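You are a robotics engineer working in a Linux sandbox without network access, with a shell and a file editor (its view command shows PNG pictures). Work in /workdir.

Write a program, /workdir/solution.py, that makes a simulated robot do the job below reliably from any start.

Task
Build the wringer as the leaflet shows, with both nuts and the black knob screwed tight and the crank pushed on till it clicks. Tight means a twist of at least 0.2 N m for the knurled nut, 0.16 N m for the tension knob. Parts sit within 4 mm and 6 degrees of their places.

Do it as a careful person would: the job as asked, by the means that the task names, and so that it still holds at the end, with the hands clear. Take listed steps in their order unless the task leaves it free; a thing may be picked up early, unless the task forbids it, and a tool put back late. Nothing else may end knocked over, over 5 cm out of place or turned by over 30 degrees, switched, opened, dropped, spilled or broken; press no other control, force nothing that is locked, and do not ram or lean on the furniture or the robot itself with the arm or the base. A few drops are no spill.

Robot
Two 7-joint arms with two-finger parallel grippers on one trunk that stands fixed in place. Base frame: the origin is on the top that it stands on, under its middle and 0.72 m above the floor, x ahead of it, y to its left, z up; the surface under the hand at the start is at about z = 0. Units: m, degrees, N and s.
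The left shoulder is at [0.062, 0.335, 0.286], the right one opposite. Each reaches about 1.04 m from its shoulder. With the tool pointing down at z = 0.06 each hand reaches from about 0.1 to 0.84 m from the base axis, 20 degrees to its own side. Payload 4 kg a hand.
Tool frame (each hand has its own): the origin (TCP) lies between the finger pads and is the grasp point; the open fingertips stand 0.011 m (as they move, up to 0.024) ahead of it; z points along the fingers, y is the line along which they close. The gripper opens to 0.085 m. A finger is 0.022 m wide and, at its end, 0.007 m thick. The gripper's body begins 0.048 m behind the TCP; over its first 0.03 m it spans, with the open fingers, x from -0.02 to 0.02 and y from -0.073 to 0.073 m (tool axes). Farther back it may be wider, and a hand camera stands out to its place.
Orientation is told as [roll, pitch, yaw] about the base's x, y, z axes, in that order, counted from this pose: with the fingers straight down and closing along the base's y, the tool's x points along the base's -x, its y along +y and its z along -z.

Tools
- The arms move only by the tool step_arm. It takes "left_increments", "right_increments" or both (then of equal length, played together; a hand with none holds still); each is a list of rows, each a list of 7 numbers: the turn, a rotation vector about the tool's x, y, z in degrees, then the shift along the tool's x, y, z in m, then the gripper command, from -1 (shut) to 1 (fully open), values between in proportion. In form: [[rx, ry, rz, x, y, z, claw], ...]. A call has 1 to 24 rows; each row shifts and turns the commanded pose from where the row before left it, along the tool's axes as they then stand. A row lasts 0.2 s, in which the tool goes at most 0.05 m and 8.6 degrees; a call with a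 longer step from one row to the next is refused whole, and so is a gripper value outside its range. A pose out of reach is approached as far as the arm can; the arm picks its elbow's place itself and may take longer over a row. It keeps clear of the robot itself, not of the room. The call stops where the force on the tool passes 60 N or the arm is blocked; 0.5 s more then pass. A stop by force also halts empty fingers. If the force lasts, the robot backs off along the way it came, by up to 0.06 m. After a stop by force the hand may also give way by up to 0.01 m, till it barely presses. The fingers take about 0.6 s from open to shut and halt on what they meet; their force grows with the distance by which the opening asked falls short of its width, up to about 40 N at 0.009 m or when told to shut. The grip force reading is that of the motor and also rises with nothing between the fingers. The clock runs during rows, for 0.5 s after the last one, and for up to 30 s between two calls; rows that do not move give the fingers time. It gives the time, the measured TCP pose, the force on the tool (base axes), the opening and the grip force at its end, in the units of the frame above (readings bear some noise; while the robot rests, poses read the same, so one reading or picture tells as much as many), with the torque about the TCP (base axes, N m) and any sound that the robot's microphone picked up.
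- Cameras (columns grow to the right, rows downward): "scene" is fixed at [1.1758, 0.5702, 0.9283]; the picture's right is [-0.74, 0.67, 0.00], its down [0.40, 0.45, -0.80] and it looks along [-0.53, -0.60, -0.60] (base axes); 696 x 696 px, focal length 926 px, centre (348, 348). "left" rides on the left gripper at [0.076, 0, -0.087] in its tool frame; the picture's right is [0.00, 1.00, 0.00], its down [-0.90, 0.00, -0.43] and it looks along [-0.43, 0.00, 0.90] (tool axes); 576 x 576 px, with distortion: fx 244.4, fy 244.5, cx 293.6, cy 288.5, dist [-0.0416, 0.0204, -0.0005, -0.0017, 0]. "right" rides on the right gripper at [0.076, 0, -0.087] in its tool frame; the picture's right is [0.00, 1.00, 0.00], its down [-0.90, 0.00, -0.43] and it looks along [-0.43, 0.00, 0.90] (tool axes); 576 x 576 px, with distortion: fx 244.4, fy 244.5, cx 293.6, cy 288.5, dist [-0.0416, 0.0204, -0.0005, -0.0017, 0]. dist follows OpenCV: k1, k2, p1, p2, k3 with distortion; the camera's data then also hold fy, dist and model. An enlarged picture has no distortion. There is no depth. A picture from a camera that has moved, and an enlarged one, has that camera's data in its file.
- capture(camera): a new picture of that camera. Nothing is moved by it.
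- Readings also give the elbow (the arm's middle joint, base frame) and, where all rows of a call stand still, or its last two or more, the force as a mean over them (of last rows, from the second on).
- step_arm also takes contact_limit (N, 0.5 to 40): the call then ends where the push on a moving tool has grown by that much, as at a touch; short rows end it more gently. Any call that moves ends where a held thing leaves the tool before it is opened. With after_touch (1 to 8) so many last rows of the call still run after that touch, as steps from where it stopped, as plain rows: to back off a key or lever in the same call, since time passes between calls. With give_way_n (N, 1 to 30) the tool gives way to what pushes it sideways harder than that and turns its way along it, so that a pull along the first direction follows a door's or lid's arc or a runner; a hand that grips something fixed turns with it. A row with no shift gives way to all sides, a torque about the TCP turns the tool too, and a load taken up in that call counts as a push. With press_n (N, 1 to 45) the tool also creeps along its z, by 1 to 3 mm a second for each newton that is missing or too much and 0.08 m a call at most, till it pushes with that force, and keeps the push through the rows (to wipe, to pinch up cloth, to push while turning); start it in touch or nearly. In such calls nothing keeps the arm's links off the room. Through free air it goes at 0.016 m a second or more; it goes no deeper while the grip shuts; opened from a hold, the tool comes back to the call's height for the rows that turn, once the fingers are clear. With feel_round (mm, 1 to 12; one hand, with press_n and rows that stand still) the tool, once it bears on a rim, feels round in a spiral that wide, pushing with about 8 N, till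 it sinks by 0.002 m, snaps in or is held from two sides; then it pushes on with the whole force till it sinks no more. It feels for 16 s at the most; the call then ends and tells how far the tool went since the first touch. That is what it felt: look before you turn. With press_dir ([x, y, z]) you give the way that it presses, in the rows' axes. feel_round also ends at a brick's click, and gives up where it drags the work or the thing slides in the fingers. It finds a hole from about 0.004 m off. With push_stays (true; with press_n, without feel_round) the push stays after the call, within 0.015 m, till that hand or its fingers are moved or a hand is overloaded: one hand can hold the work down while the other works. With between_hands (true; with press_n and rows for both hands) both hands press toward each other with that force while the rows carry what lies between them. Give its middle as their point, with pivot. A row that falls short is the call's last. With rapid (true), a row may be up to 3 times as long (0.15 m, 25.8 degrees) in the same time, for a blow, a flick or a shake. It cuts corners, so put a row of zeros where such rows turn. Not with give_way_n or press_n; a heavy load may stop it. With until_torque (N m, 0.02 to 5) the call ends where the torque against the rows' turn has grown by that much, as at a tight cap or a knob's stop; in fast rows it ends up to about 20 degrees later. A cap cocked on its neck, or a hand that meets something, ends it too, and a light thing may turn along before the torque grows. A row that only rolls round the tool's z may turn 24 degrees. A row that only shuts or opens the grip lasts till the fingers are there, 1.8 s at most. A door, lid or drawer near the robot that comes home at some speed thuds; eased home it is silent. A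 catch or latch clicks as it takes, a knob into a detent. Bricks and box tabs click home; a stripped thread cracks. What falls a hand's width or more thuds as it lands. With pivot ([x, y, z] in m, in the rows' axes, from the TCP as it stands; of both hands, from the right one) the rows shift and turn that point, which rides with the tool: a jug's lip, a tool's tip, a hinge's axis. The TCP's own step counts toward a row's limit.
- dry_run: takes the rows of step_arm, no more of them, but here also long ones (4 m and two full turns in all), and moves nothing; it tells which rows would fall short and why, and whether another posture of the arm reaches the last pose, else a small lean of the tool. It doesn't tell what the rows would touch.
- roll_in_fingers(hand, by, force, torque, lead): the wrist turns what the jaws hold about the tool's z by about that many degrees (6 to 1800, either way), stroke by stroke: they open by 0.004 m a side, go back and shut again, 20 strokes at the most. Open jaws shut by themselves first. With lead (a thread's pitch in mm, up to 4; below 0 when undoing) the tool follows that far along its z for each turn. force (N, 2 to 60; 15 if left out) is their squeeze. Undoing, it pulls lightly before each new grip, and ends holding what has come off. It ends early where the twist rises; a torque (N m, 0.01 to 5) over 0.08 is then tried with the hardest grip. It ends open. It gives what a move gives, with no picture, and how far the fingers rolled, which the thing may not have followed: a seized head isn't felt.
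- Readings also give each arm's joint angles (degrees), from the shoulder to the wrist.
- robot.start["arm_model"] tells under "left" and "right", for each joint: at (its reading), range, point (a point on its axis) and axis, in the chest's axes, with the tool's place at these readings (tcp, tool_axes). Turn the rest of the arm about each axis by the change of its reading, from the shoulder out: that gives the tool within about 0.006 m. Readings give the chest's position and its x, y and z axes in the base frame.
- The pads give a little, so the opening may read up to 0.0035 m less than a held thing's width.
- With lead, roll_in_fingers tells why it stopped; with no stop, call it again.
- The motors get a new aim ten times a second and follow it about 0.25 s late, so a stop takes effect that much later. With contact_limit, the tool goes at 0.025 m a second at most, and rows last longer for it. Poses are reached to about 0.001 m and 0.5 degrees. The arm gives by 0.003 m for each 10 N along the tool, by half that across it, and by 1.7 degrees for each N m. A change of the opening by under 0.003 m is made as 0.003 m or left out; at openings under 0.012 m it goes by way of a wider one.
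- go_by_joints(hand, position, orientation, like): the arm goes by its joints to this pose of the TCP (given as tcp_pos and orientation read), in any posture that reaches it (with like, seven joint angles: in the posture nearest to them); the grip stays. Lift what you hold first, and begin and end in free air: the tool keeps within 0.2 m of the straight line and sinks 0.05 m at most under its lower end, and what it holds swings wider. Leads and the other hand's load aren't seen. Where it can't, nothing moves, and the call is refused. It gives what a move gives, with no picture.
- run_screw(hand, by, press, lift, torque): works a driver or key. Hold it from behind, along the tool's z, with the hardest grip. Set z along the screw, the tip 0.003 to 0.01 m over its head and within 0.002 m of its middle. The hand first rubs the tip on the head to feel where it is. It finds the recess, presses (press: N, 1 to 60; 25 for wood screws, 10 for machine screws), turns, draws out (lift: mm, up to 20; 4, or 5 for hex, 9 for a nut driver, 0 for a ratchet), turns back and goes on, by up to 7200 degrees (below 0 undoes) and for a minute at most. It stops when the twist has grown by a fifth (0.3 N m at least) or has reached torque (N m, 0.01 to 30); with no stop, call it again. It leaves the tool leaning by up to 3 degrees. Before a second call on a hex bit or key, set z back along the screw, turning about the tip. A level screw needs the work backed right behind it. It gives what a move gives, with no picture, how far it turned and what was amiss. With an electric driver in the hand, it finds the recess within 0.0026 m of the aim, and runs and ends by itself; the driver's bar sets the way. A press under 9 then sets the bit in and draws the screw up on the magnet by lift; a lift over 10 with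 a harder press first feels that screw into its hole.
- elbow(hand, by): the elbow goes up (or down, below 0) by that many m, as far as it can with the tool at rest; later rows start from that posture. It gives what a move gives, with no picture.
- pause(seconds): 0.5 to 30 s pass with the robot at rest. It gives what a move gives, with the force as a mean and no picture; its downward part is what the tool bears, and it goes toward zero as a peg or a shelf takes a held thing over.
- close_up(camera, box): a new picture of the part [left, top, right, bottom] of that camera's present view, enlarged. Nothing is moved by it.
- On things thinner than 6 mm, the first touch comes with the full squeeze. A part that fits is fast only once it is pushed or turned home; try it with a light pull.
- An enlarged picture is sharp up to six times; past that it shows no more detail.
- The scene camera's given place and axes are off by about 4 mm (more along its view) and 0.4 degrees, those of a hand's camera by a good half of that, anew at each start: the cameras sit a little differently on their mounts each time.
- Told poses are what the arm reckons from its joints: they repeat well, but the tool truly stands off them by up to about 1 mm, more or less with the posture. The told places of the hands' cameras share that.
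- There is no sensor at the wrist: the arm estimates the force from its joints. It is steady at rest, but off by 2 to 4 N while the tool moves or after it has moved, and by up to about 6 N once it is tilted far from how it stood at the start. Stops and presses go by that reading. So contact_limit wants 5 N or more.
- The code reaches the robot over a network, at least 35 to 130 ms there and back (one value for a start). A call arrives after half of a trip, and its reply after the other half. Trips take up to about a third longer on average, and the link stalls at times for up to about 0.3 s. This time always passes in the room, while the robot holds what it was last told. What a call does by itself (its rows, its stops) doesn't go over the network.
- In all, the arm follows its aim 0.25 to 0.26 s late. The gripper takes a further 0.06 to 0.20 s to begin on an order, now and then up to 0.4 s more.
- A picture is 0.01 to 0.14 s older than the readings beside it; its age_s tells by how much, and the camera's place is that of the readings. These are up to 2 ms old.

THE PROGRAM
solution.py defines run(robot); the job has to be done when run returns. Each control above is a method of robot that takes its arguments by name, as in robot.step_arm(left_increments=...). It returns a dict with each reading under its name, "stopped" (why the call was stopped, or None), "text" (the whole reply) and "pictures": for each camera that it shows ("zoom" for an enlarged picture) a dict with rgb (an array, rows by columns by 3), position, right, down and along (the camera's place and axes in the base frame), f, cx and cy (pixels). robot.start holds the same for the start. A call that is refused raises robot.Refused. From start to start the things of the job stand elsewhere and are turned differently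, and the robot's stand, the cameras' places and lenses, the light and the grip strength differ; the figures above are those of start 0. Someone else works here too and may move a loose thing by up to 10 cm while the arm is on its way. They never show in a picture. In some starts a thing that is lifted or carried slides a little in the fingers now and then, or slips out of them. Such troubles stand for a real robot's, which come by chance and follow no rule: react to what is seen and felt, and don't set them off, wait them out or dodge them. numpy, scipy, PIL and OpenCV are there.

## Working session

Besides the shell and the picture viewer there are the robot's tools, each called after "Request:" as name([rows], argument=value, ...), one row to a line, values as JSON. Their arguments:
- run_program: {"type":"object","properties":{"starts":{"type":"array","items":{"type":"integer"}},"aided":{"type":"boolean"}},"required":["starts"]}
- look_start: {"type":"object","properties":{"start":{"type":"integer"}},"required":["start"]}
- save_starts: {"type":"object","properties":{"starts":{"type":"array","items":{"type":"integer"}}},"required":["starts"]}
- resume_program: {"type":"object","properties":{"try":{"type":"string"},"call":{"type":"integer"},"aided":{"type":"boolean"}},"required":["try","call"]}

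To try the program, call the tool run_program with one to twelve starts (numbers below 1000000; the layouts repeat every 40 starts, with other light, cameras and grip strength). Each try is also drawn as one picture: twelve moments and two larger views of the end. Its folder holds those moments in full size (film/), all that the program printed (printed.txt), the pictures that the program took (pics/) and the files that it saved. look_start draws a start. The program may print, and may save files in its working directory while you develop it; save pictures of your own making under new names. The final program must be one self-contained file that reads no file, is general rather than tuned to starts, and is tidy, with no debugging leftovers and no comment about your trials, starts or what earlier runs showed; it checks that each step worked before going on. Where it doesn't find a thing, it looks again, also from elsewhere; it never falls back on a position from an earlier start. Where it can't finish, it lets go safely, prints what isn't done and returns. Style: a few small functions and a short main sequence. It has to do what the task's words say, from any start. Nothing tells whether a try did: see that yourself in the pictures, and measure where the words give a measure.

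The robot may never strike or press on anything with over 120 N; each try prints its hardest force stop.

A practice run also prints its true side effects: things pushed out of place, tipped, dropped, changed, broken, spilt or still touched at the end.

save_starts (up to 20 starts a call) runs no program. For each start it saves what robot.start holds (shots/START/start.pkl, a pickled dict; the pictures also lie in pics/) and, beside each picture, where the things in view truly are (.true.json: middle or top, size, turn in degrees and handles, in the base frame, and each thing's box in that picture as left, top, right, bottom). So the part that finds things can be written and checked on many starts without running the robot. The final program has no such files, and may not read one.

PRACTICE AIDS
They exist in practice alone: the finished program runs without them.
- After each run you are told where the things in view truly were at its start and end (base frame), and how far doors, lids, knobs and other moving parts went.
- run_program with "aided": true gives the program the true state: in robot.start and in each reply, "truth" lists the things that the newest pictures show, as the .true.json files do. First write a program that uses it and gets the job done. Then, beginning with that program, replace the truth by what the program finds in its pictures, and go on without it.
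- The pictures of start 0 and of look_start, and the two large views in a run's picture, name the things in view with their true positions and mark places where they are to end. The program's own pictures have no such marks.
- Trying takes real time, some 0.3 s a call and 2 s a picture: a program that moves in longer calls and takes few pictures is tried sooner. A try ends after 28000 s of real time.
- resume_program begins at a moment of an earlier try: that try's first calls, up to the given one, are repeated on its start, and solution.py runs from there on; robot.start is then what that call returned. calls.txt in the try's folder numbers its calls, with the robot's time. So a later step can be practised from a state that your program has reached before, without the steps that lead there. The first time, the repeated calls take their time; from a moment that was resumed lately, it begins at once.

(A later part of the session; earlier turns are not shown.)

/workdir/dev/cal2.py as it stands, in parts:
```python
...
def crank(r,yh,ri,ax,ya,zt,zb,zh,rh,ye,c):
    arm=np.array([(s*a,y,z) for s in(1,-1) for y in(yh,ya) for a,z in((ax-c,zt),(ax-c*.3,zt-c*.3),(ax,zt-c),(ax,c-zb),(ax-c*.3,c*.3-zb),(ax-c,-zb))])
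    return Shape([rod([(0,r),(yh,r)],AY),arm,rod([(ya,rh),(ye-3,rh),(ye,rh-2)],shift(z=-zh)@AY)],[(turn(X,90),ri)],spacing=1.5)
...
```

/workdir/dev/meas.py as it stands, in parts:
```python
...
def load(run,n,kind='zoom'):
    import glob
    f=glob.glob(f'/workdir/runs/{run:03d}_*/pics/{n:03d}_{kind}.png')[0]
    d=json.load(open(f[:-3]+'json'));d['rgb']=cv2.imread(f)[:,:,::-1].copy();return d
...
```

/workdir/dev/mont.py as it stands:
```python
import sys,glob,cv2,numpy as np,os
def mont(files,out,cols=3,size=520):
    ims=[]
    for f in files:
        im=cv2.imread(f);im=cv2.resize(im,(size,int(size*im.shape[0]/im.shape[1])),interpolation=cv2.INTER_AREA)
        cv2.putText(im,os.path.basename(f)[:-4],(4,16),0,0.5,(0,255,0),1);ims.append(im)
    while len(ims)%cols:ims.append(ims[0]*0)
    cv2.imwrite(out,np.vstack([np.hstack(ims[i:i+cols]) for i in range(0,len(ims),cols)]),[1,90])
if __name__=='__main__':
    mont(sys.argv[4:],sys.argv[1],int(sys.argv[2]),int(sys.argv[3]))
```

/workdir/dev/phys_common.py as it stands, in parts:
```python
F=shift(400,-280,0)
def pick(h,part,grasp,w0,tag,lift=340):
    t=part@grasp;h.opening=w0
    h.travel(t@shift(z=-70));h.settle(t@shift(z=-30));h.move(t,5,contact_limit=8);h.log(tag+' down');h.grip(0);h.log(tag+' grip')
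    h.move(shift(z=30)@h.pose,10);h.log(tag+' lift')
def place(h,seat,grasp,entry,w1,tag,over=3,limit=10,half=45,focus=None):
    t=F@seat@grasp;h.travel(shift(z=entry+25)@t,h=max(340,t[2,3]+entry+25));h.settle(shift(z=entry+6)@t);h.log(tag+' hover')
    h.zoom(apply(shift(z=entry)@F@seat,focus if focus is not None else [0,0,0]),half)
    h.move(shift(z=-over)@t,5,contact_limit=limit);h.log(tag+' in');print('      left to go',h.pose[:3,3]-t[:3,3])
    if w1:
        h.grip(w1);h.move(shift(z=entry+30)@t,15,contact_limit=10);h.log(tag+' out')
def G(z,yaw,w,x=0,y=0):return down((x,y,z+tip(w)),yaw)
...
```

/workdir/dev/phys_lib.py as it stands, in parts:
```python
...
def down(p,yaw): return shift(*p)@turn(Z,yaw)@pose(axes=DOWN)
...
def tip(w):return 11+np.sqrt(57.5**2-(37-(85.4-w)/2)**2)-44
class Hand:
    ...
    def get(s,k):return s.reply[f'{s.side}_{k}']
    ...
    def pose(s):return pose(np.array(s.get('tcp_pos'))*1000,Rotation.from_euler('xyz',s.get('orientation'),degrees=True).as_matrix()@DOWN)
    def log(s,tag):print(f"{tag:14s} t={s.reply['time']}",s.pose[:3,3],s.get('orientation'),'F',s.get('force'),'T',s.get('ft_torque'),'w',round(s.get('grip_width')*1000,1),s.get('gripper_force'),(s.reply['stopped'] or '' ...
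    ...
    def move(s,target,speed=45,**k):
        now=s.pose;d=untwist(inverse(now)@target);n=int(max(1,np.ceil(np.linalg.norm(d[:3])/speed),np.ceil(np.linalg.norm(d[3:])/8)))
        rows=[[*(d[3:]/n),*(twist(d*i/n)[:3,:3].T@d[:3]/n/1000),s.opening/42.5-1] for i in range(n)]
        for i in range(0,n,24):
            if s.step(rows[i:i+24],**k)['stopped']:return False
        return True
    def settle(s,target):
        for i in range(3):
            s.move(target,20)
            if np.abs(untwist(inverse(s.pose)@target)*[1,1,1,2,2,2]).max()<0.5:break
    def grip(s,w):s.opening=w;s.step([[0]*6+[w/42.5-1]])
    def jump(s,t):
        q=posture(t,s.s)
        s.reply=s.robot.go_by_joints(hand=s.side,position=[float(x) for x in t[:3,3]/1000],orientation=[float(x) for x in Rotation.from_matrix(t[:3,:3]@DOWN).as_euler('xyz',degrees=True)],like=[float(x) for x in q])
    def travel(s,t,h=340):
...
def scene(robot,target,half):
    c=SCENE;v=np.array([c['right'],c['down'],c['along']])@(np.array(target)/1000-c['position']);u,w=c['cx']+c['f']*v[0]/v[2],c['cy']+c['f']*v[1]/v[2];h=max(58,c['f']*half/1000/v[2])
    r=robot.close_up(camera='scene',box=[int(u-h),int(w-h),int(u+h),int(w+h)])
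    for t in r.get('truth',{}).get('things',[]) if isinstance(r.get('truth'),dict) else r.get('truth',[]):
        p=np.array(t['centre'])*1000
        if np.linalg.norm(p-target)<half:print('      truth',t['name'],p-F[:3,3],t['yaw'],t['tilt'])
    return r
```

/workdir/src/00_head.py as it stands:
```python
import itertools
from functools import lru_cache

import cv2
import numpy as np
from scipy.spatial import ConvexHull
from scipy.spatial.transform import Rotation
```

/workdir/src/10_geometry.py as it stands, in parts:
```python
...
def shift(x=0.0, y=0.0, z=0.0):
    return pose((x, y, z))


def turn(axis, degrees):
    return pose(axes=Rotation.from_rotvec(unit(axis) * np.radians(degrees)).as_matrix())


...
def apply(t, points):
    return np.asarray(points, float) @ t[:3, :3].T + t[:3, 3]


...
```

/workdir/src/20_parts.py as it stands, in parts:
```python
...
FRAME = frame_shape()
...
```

View /workdir/pics/m1.jpg

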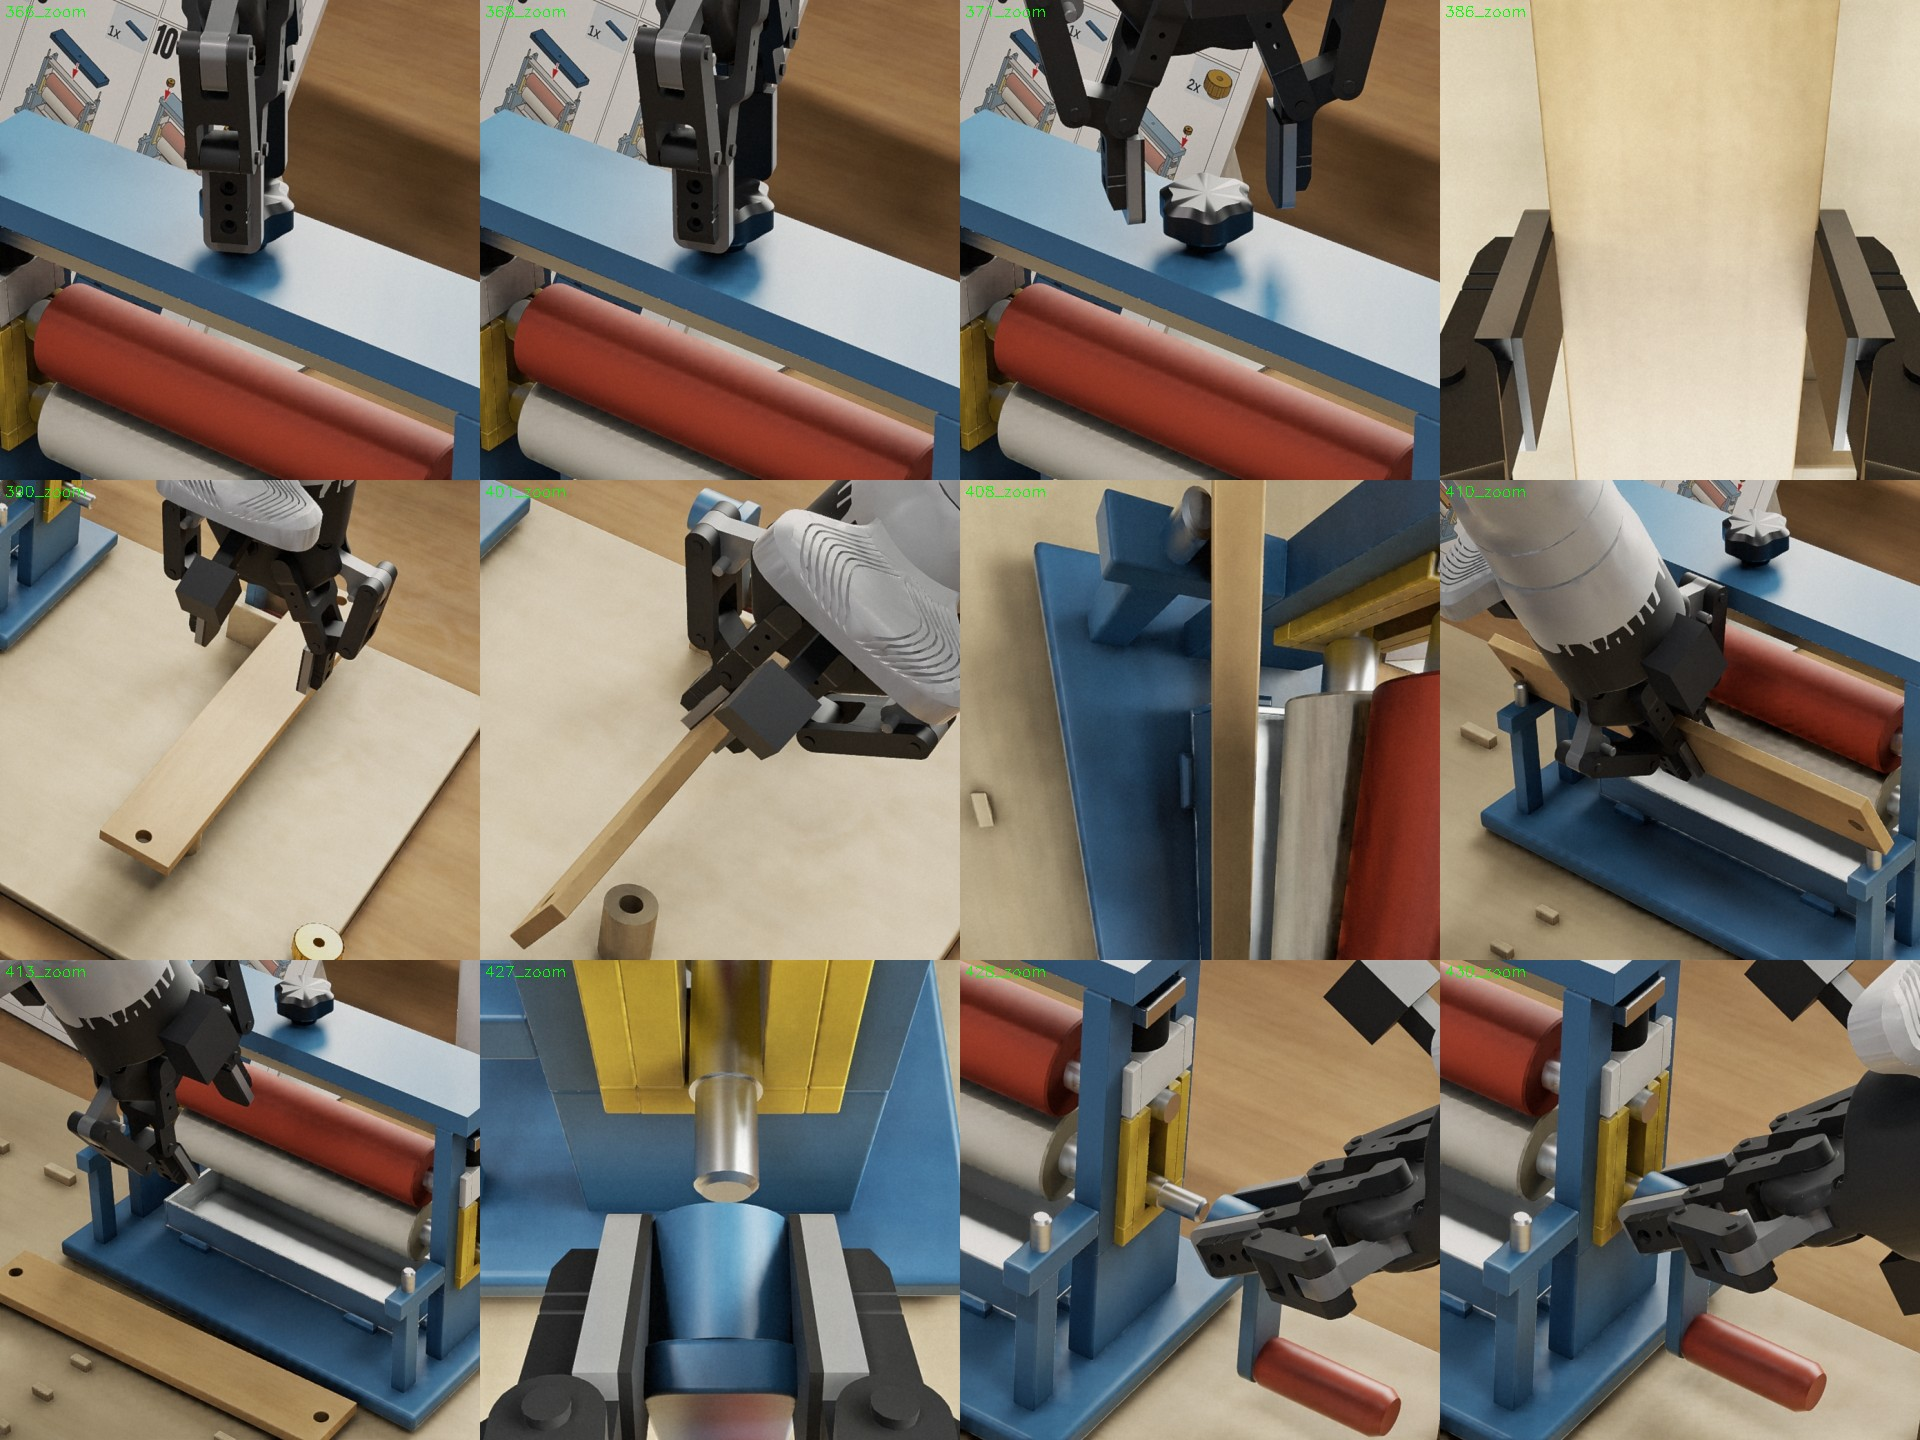

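```bash
cd /workdir
cat > dev/phys4.py <<'EOF'
def fb(h,tag):
    r=h.reply;t=r['truth'];t=t['things'] if isinstance(t,dict) else t
    print('   ',tag,r['time'],'w',round(h.get('grip_width')*1000,1),[(np.array(x['centre'])*1000-F[:3,3],x['yaw'],x['tilt']) for x in t if x['name']=='feed board'])
def wait(h,tag,n=(4,10)):
    fb(h,tag)
    for s in n:h.reply=h.robot.pause(seconds=s);fb(h,tag)
def pinch(rho,e,yaw):
    w=46*np.cos(np.radians(rho))+8*np.sin(np.radians(rho))
    return shift(-23,0,8)@turn(Y,rho)@down((w/2,0,tip(w)-e),yaw)
def peg(R,g,rho,theta=26):
    seat=shift(62,0,112)@turn(Y,theta-rho)
    place(R,seat,g,6,0,'peg',over=13,limit=6);scene(R.robot,apply(F,[62,110,112]),50);fb(R,'on pegs')
    R.grip(52);fb(R,'open');R.move(R.pose@shift(z=-40),10,contact_limit=10);wait(R,'left',(2,));scene(R.robot,apply(F,[62,110,112]),50)
    R.grip(0);t=F@shift(52,0,108)@turn(Y,26)@down((0,0,24),90);R.move(shift(z=25)@t);R.move(shift(z=-2)@t,5,contact_limit=6);R.log('tamp');fb(R,'tamped');R.move(shift(z=40)@t)
def run(robot):
    R,L=Hand(robot,'right'),Hand(robot,'left')
    L.jump(down((300,450,300),180))
    g=G(33,180,36)
    pick(R,shift(553,45,13),g,54,'knob');R.move(shift(z=30)@R.pose);R.move(shift(0,0,70)@shift(470,-50,0)@shift(140,-60,10)@g);R.move(shift(610,-130,10)@g,10,contact_limit=6);R.grip(60);R.move(shift(z=100)@R.pose)
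    scene(robot,apply(F,[62,0,100]),450)
    rho=11;g=pinch(rho,4,-90);t=shift(485,-573,17)@turn(Z,-90)@g;R.opening=54
    R.travel(t@shift(z=-60));R.settle(t@shift(z=-20));R.move(t,5,contact_limit=6);R.log('down');R.grip(0);R.log('grip');R.move(shift(z=30)@R.pose,10);scene(robot,apply(F,[85,-293,50]),150);wait(R,'kit')
    peg(R,g,rho)
    g0=G(-3,-90,46)
    pick(R,F@shift(62,0,100.5),g0,62,'feed')
    stage=shift(66,318,39)@turn(Y,1.3)@turn(Z,-90)
    place(R,stage,g0,20,62,'stage',limit=7);scene(robot,apply(F,[66,318,40]),150)
    for rho in(8,14,18,22):
        g=pinch(rho,9,-90);t=F@stage@g;R.opening=54
        R.move(t@shift(z=-40));R.settle(t);R.grip(48);R.grip(44);R.grip(0);fb(R,f'grip {rho}');R.move(shift(z=20)@R.pose,10);wait(R,f'rho {rho}')
        R.move(t,5,contact_limit=6);R.grip(56);R.move(t@shift(z=-40));fb(R,'put')
EOF
cat src/00_head.py src/10_geometry.py src/20_parts.py dev/phys_lib.py dev/phys_common.py dev/phys4.py > solution.py; python3 -m py_compile solution.py
```

```text
(no output)
```

Request:
run_program(starts=[23], aided=true)

```text
start 23: the program ran to its end; ended at 222 s after 112 calls; force stops 0; side effects: none; picture: runs/012_start23/film.png
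truly, at the start (base frame, m): drip pan middle [0.398, 0.121, 0.021], turned 163.0 degrees; drive roller middle [0.541, -0.271, 0.03], turned 180.0 degrees; pressure roller middle [0.614, -0.28, 0.03], turned 180.0 degrees; bearing fork middle [0.45, -0.065, 0.039], turned 90.0 degrees; pressure block middle [0.538, -0.039, 0.032], turned 180.0 degrees; rubber buffer middle [0.632, -0.096, 0.017], turned 42.0 degrees; bearing fork middle [0.42, 0.004, 0.039], turned 82.0 degrees; pressure block middle [0.494, -0.019, 0.032], turned -7.0 degrees; rubber buffer middle [0.592, -0.045, 0.017], turned -45.0 degrees; pressure bar middle [0.485, -0.495, 0.021], turned 180.0 degrees; bridge plate middle [0.485, -0.665, 0.024], turned -180.0 degrees; feed board middle [0.485, -0.573, 0.021], turned 180.0 degrees; knurled nut middle [0.625, 0.042, 0.017], turned 81.0 degrees; knurled nut middle [0.581, 0.147, 0.017], turned 152.0 degrees; tension knob middle [0.553, 0.045, 0.036], turned 90.0 degrees; crank middle [0.361, 0.006, 0.049], turned -180.0 degrees
truly, at the end (base frame, m): drip pan middle [0.398, 0.123, 0.021], turned 164.0 degrees; drive roller middle [0.541, -0.271, 0.03], turned 180.0 degrees; pressure roller middle [0.614, -0.28, 0.03], turned 180.0 degrees; bearing fork middle [0.45, -0.065, 0.039], turned 90.0 degrees; pressure block middle [0.538, -0.039, 0.032], turned 180.0 degrees; rubber buffer middle [0.632, -0.096, 0.017], turned 42.0 degrees; bearing fork middle [0.419, 0.002, 0.039], turned 86.0 degrees; pressure block middle [0.494, -0.019, 0.032], turned -7.0 degrees; rubber buffer middle [0.592, -0.045, 0.017], turned -45.0 degrees; pressure bar middle [0.485, -0.495, 0.021], turned 180.0 degrees; bridge plate middle [0.485, -0.665, 0.024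], turned 180.0 degrees; feed board middle [0.468, 0.038, 0.043], turned -180.0 degrees; knurled nut middle [0.625, 0.042, 0.017], turned 81.0 degrees; knurled nut middle [0.581, 0.147, 0.017], turned 152.0 degrees; tension knob middle [0.61, -0.131, 0.032], turned 90.0 degrees; crank middle [0.361, 0.006, 0.049], turned -180.0 degrees
.9 w 0.0 [(array([ 62.,   1., 105.]), -90.0, 0)]
feed down      t=98.0 [ 461.5 -280.1  119.5] [0.0, 0.0, -89.9] F [-0.2, -0.8, 2.1] T [0.03, 0.15, -0.06] w 61.9 0.1  []
feed grip      t=99.9 [ 461.6 -280.3  119.7] [0.0, 0.0, -89.9] F [-0.4, -0.9, 2.0] T [-0.01, 0.09, -0.04] w 46.0 38.5  []
feed lift      t=101.1 [ 461.7 -280.3  149.5] [0.0, 0.0, -90.0] F [0.0, -0.6, -1.8] T [0.09, 0.01, -0.02] w 46.0 38.2  []
stage hover    t=110.6 [466.   37.5  83.2] [-0.1, -1.3, -179.8] F [-0.7, 0.6, 3.5] T [-0.12, 0.09, -0.05] w 46.0 38.3  []
stage in       t=112.2 [467.1  37.5  74. ] [-0.1, -0.8, -179.8] F [-0.3, -0.6, 1.7] T [0.09, -0.15, 0.09] w 46.0 38.7 stopped in row 5 (right hand): the force on the tool changed by as muc []
      left to go [ 0.7 -0.5 16.2]
stage out      t=115.2 [465.8  38.3 107.5] [0.1, -1.2, -179.8] F [0.2, -0.6, -1.1] T [0.01, 0.16, -0.18] w 61.9 0.1  []
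      truth drip pan [ -2. 403.  21.] 164.0 0
      truth bearing fork [ 50. 215.  39.] 90.0 0
      truth pressure block [138. 241.  32.] 180.0 0
      truth bearing fork [ 20. 283.  39.] 83.0 0
      truth pressure block [ 94. 261.  32.] -7.0 0
      truth feed board [ 67. 322.  43.] 180.0 1
      truth crank [-39. 286.  49.] -180.0 90
    grip 8 123.0 w 46.4 [(array([ 67., 318.,  43.]), 180.0, 1)]
    rho 8 124.2 w 46.4 [(array([ 67., 318.,  63.]), 180.0, 1)]
    rho 8 128.8 w 46.4 [(array([ 67., 318.,  63.]), 180.0, 1)]
    rho 8 139.3 w 46.4 [(array([ 67., 318.,  63.]), 180.0, 1)]
    put 142.9 w 55.9 [(array([ 68., 318.,  43.]), 180.0, 1)]
    grip 14 149.5 w 46.4 [(array([ 68., 317.,  43.]), 180.0, 1)]
    rho 14 150.7 w 46.4 [(array([ 68., 317.,  63.]), 180.0, 1)]
    rho 14 155.2 w 46.4 [(array([ 68., 317.,  63.]), 180.0, 1)]
    rho 14 165.8 w 46.4 [(array([ 68., 317.,  63.]), 180.0, 1)]
    put 169.2 w 55.9 [(array([ 68., 318.,  43.]), -180.0, 1)]
    grip 18 175.7 w 46.0 [(array([ 68., 318.,  43.]), -180.0, 2)]
    rho 18 176.8 w 46.0 [(array([ 68., 318.,  63.]), -180.0, 2)]
    rho 18 181.3 w 46.0 [(array([ 68., 318.,  63.]), -180.0, 2)]
    rho 18 191.9 w 45.6 [(array([ 68., 318.,  63.]), -180.0, 2)]
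    put 195.0 w 56.4 [(array([ 68., 318.,  43.]), -180.0, 1)]
    grip 22 202.8 w 45.1 [(array([ 68., 318.,  43.]), -180.0, 1)]
    rho 22 203.8 w 45.1 [(array([ 68., 317.,  63.]), -180.0, 1)]
    rho 22 208.3 w 45.1 [(array([ 68., 317.,  63.]), -180.0, 1)]
    rho 22 218.9 w 45.1 [(array([ 68., 317.,  63.]), -180.0, 1)]
    put 222.3 w 55.9 [(array([ 68., 318.,  43.]), -180.0, 1)]
```

```bash
cd /workdir; cut -c1-200 runs/012_start23/printed.txt | grep -v "truth " | head -24;  P=runs/012_start23/pics; python3 dev/mont.py pics/m1.jpg 4 480 $P/*_zoom.png
```

```text
knob down      t=23.5 [553.5  45.6  68.3] [-0.1, 0.3, -179.9] F [-1.2, -0.1, 1.5] T [-0.03, -0.19, 0.08] w 54.0 0.1  []
knob grip      t=24.7 [553.6  45.7  68.8] [-0.2, 0.3, -179.9] F [-0.7, -0.1, 1.3] T [-0.01, -0.06, 0.03] w 34.8 39.1  []
knob lift      t=26.1 [553.1  45.4  99.3] [-0.2, 0.4, -179.9] F [0.7, -0.4, -0.7] T [0.17, 0.21, -0.16] w 34.8 39.0  []
down           t=44.5 [ 484.6 -576.3   37.9] [-10.8, -0.2, -180.0] F [1.0, -0.5, 1.3] T [0.1, 0.25, 0.03] w 54.4 0.1  []
grip           t=46.1 [ 484.6 -576.3   38.2] [-10.8, -0.1, -180.0] F [0.7, -1.0, 0.5] T [0.26, 0.17, 0.0] w 46.4 39.1  []
    kit 48.3 w 46.4 [(array([  85., -293.,   51.]), 180.0, 0)]
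    kit 52.9 w 46.4 [(array([  85., -293.,   50.]), 180.0, 0)]
    kit 63.5 w 46.4 [(array([  85., -293.,   50.]), 180.0, 0)]
peg hover      t=72.4 [ 470.9 -279.9  144. ] [-25.7, 0.1, -89.9] F [-1.6, -0.6, -0.6] T [0.11, -0.13, -0.15] w 46.4 38.4  []
peg in         t=74.3 [ 469.9 -279.3  127.2] [-25.7, 0.0, -90.0] F [-0.7, 0.3, 2.9] T [0.02, -0.06, 0.03] w 46.4 38.5 stopped in row 6 (right hand): the force on the tool changed by as muc []
      left to go [-0.7  0.7 -4.2]
    on pegs 74.3 w 46.4 [(array([ 62.,   1., 112.]), -90.0, 15)]
    open 75.3 w 52.4 [(array([ 62.,   1., 105.]), -90.0, 0)]
    left 77.5 w 52.4 [(array([ 62.,   1., 105.]), -90.0, 0)]
    left 80.1 w 52.4 [(array([ 62.,   1., 105.]), -90.0, 0)]
tamp           t=86.9 [ 465.5 -278.7  157.2] [22.2, 13.4, 61.1] F [0.0, -1.4, 0.5] T [0.19, -0.03, -0.14] w 0.0 31.2  ['right hand out of reach, approached as far as the arm can: row 1 (row 1: joint 6
    tamped 86.9 w 0.0 [(array([ 62.,   1., 105.]), -90.0, 0)]
feed down      t=98.0 [ 461.5 -280.1  119.5] [0.0, 0.0, -89.9] F [-0.2, -0.8, 2.1] T [0.03, 0.15, -0.06] w 61.9 0.1  []
feed grip      t=99.9 [ 461.6 -280.3  119.7] [0.0, 0.0, -89.9] F [-0.4, -0.9, 2.0] T [-0.01, 0.09, -0.04] w 46.0 38.5  []
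feed lift      t=101.1 [ 461.7 -280.3  149.5] [0.0, 0.0, -90.0] F [0.0, -0.6, -1.8] T [0.09, 0.01, -0.02] w 46.0 38.2  []
stage hover    t=110.6 [466.   37.5  83.2] [-0.1, -1.3, -179.8] F [-0.7, 0.6, 3.5] T [-0.12, 0.09, -0.05] w 46.0 38.3  []
stage in       t=112.2 [467.1  37.5  74. ] [-0.1, -0.8, -179.8] F [-0.3, -0.6, 1.7] T [0.09, -0.15, 0.09] w 46.0 38.7 stopped in row 5 (right hand): the force on the tool changed by as muc []
      left to go [ 0.7 -0.5 16.2]
stage out      t=115.2 [465.8  38.3 107.5] [0.1, -1.2, -179.8] F [0.2, -0.6, -1.1] T [0.01, 0.16, -0.18] w 61.9 0.1  []
```

View /workdir/pics/m1.jpg

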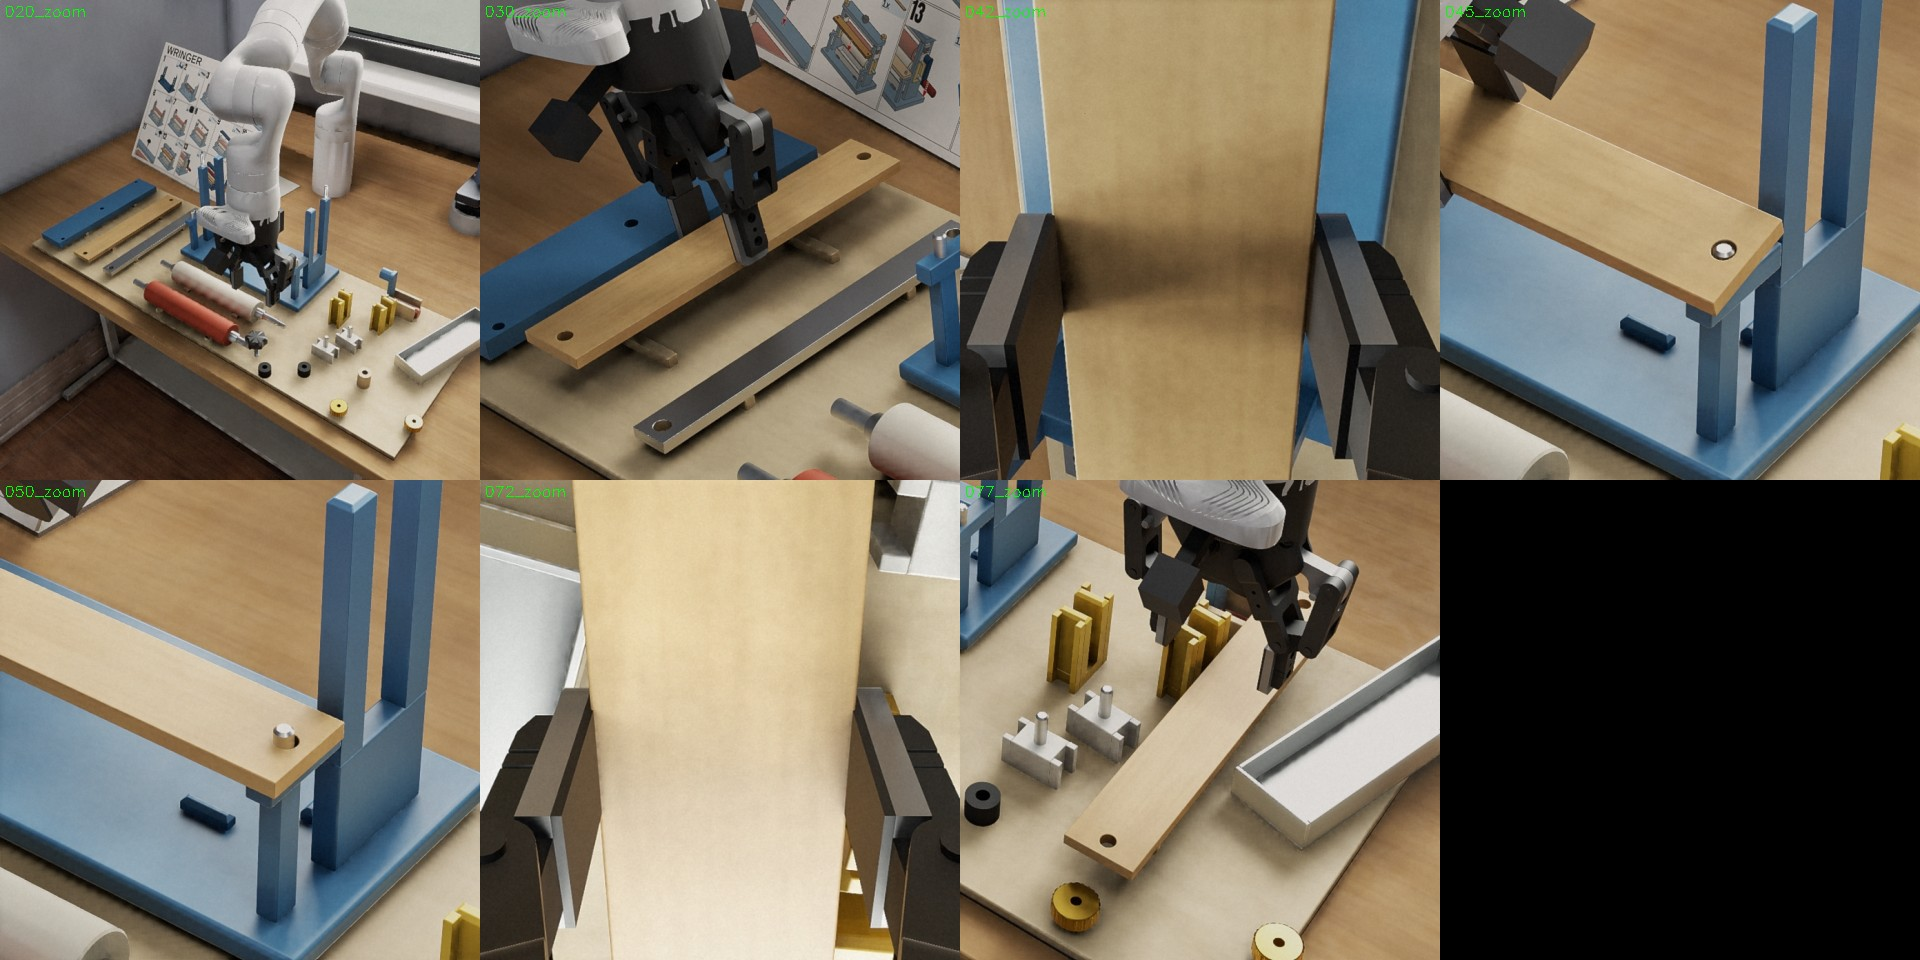

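```bash
cd /workdir
python3 dev/mont.py pics/m1.jpg 4 480 shots/{2,5,9,13,17,29,33,38}/pics/000_scene.png; python3 - <<'EOF'
import json,glob,numpy as np
for s in range(40):
    th={}
    for c in ['scene','right','left']:
        try: d=json.load(open(f'/workdir/shots/{s}/pics/000_{c}.true.json'))
        except: continue
        for t in d['things']: th[(t['name'],tuple(t['centre']))]=t
    T=list(th.values());d=[t for t in T if t['name']=='drive roller'][0];F=np.array(d['centre'][:2])*1000-[141,9]
    far=[(t['name'].split()[-1],int(np.hypot(t['centre'][0]*1000-60,t['centre'][1]*1000+330)),t['tilt']) for t in T]
    rel=np.array([np.array(t['centre'][:2])*1000-F for t in T if t['name'].split()[-1] in('pan','fork','block','buffer','nut','knob')])
    print(s,F.round(),len(T),rel.min(0).round(),rel.max(0).round(),[f for f in far if f[1]>715 or f[1]<250])
EOF
```

```text
0 [ 350. -330.] 16 [ -9. 182.] [257. 443.] []
1 [ 300. -280.] 16 [-31. 175.] [256. 385.] []
2 [ 400. -380.] 16 [-60. 186.] [256. 387.] []
3 [ 350. -330.] 16 [-18. 168.] [259. 385.] []
4 [ 350. -330.] 16 [ -2. 190.] [256. 479.] [('knob', 716, 68)]
5 [ 400. -280.] 16 [  8. 177.] [260. 426.] [('nut', 716, 0), ('knob', 735, 90)]
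6 [ 400. -330.] 16 [-34. 177.] [257. 422.] []
7 [ 350. -330.] 16 [ -9. 178.] [255. 442.] []
8 [ 350. -330.] 16 [-32. 184.] [255. 443.] []
9 [ 300. -280.] 16 [ 30. 181.] [233. 441.] []
10 [ 400. -380.] 16 [  3. 193.] [216. 402.] []
11 [ 400. -330.] 16 [ 10. 169.] [255. 406.] []
12 [ 400. -380.] 16 [-18. 194.] [262. 440.] []
13 [ 400. -280.] 16 [-44. 178.] [242. 441.] [('nut', 761, 12)]
14 [ 400. -380.] 16 [-73. 175.] [233. 445.] []
15 [ 400. -330.] 16 [-84. 187.] [237. 443.] []
16 [ 400. -280.] 16 [-21. 184.] [259. 395.] [('nut', 746, 0)]
17 [ 350. -380.] 16 [-64. 190.] [256. 392.] []
18 [ 400. -330.] 16 [-32. 183.] [228. 437.] []
19 [ 350. -330.] 16 [-25. 191.] [284. 443.] []
20 [ 350. -380.] 16 [-12. 186.] [242. 434.] []
21 [ 400. -380.] 16 [-20. 170.] [255. 427.] []
22 [ 350. -380.] 16 [-12. 200.] [256. 428.] []
23 [ 400. -280.] 16 [ -2. 184.] [232. 427.] []
24 [ 400. -380.] 16 [-72. 172.] [239. 440.] []
25 [ 400. -280.] 16 [-35. 184.] [263. 441.] [('nut', 745, 0)]
26 [ 300. -380.] 16 [-53. 185.] [263. 436.] []
27 [ 350. -330.] 16 [-50. 173.] [257. 429.] []
28 [ 350. -330.] 16 [-44. 170.] [242. 385.] []
29 [ 250. -330.] 16 [ 47. 192.] [283. 443.] []
30 [ 400. -280.] 16 [-20. 178.] [266. 416.] []
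31 [ 350. -330.] 16 [-38. 175.] [255. 424.] []
32 [ 350. -330.] 16 [-14. 173.] [240. 428.] []
33 [ 350. -330.] 16 [-42. 192.] [255. 410.] []
34 [ 300. -280.] 16 [-60. 200.] [287. 510.] []
35 [ 400. -230.] 16 [-12. 205.] [260. 440.] [('nut', 786, 90)]
36 [ 400. -280.] 16 [ -2. 194.] [255. 444.] [('nut', 752, 0)]
37 [ 300. -280.] 16 [  6. 187.] [256. 386.] []
38 [ 400. -380.] 16 [ -5. 175.] [257. 418.] []
39 [ 400. -280.] 16 [-54. 182.] [257. 446.] [('nut', 761, 48)]
```

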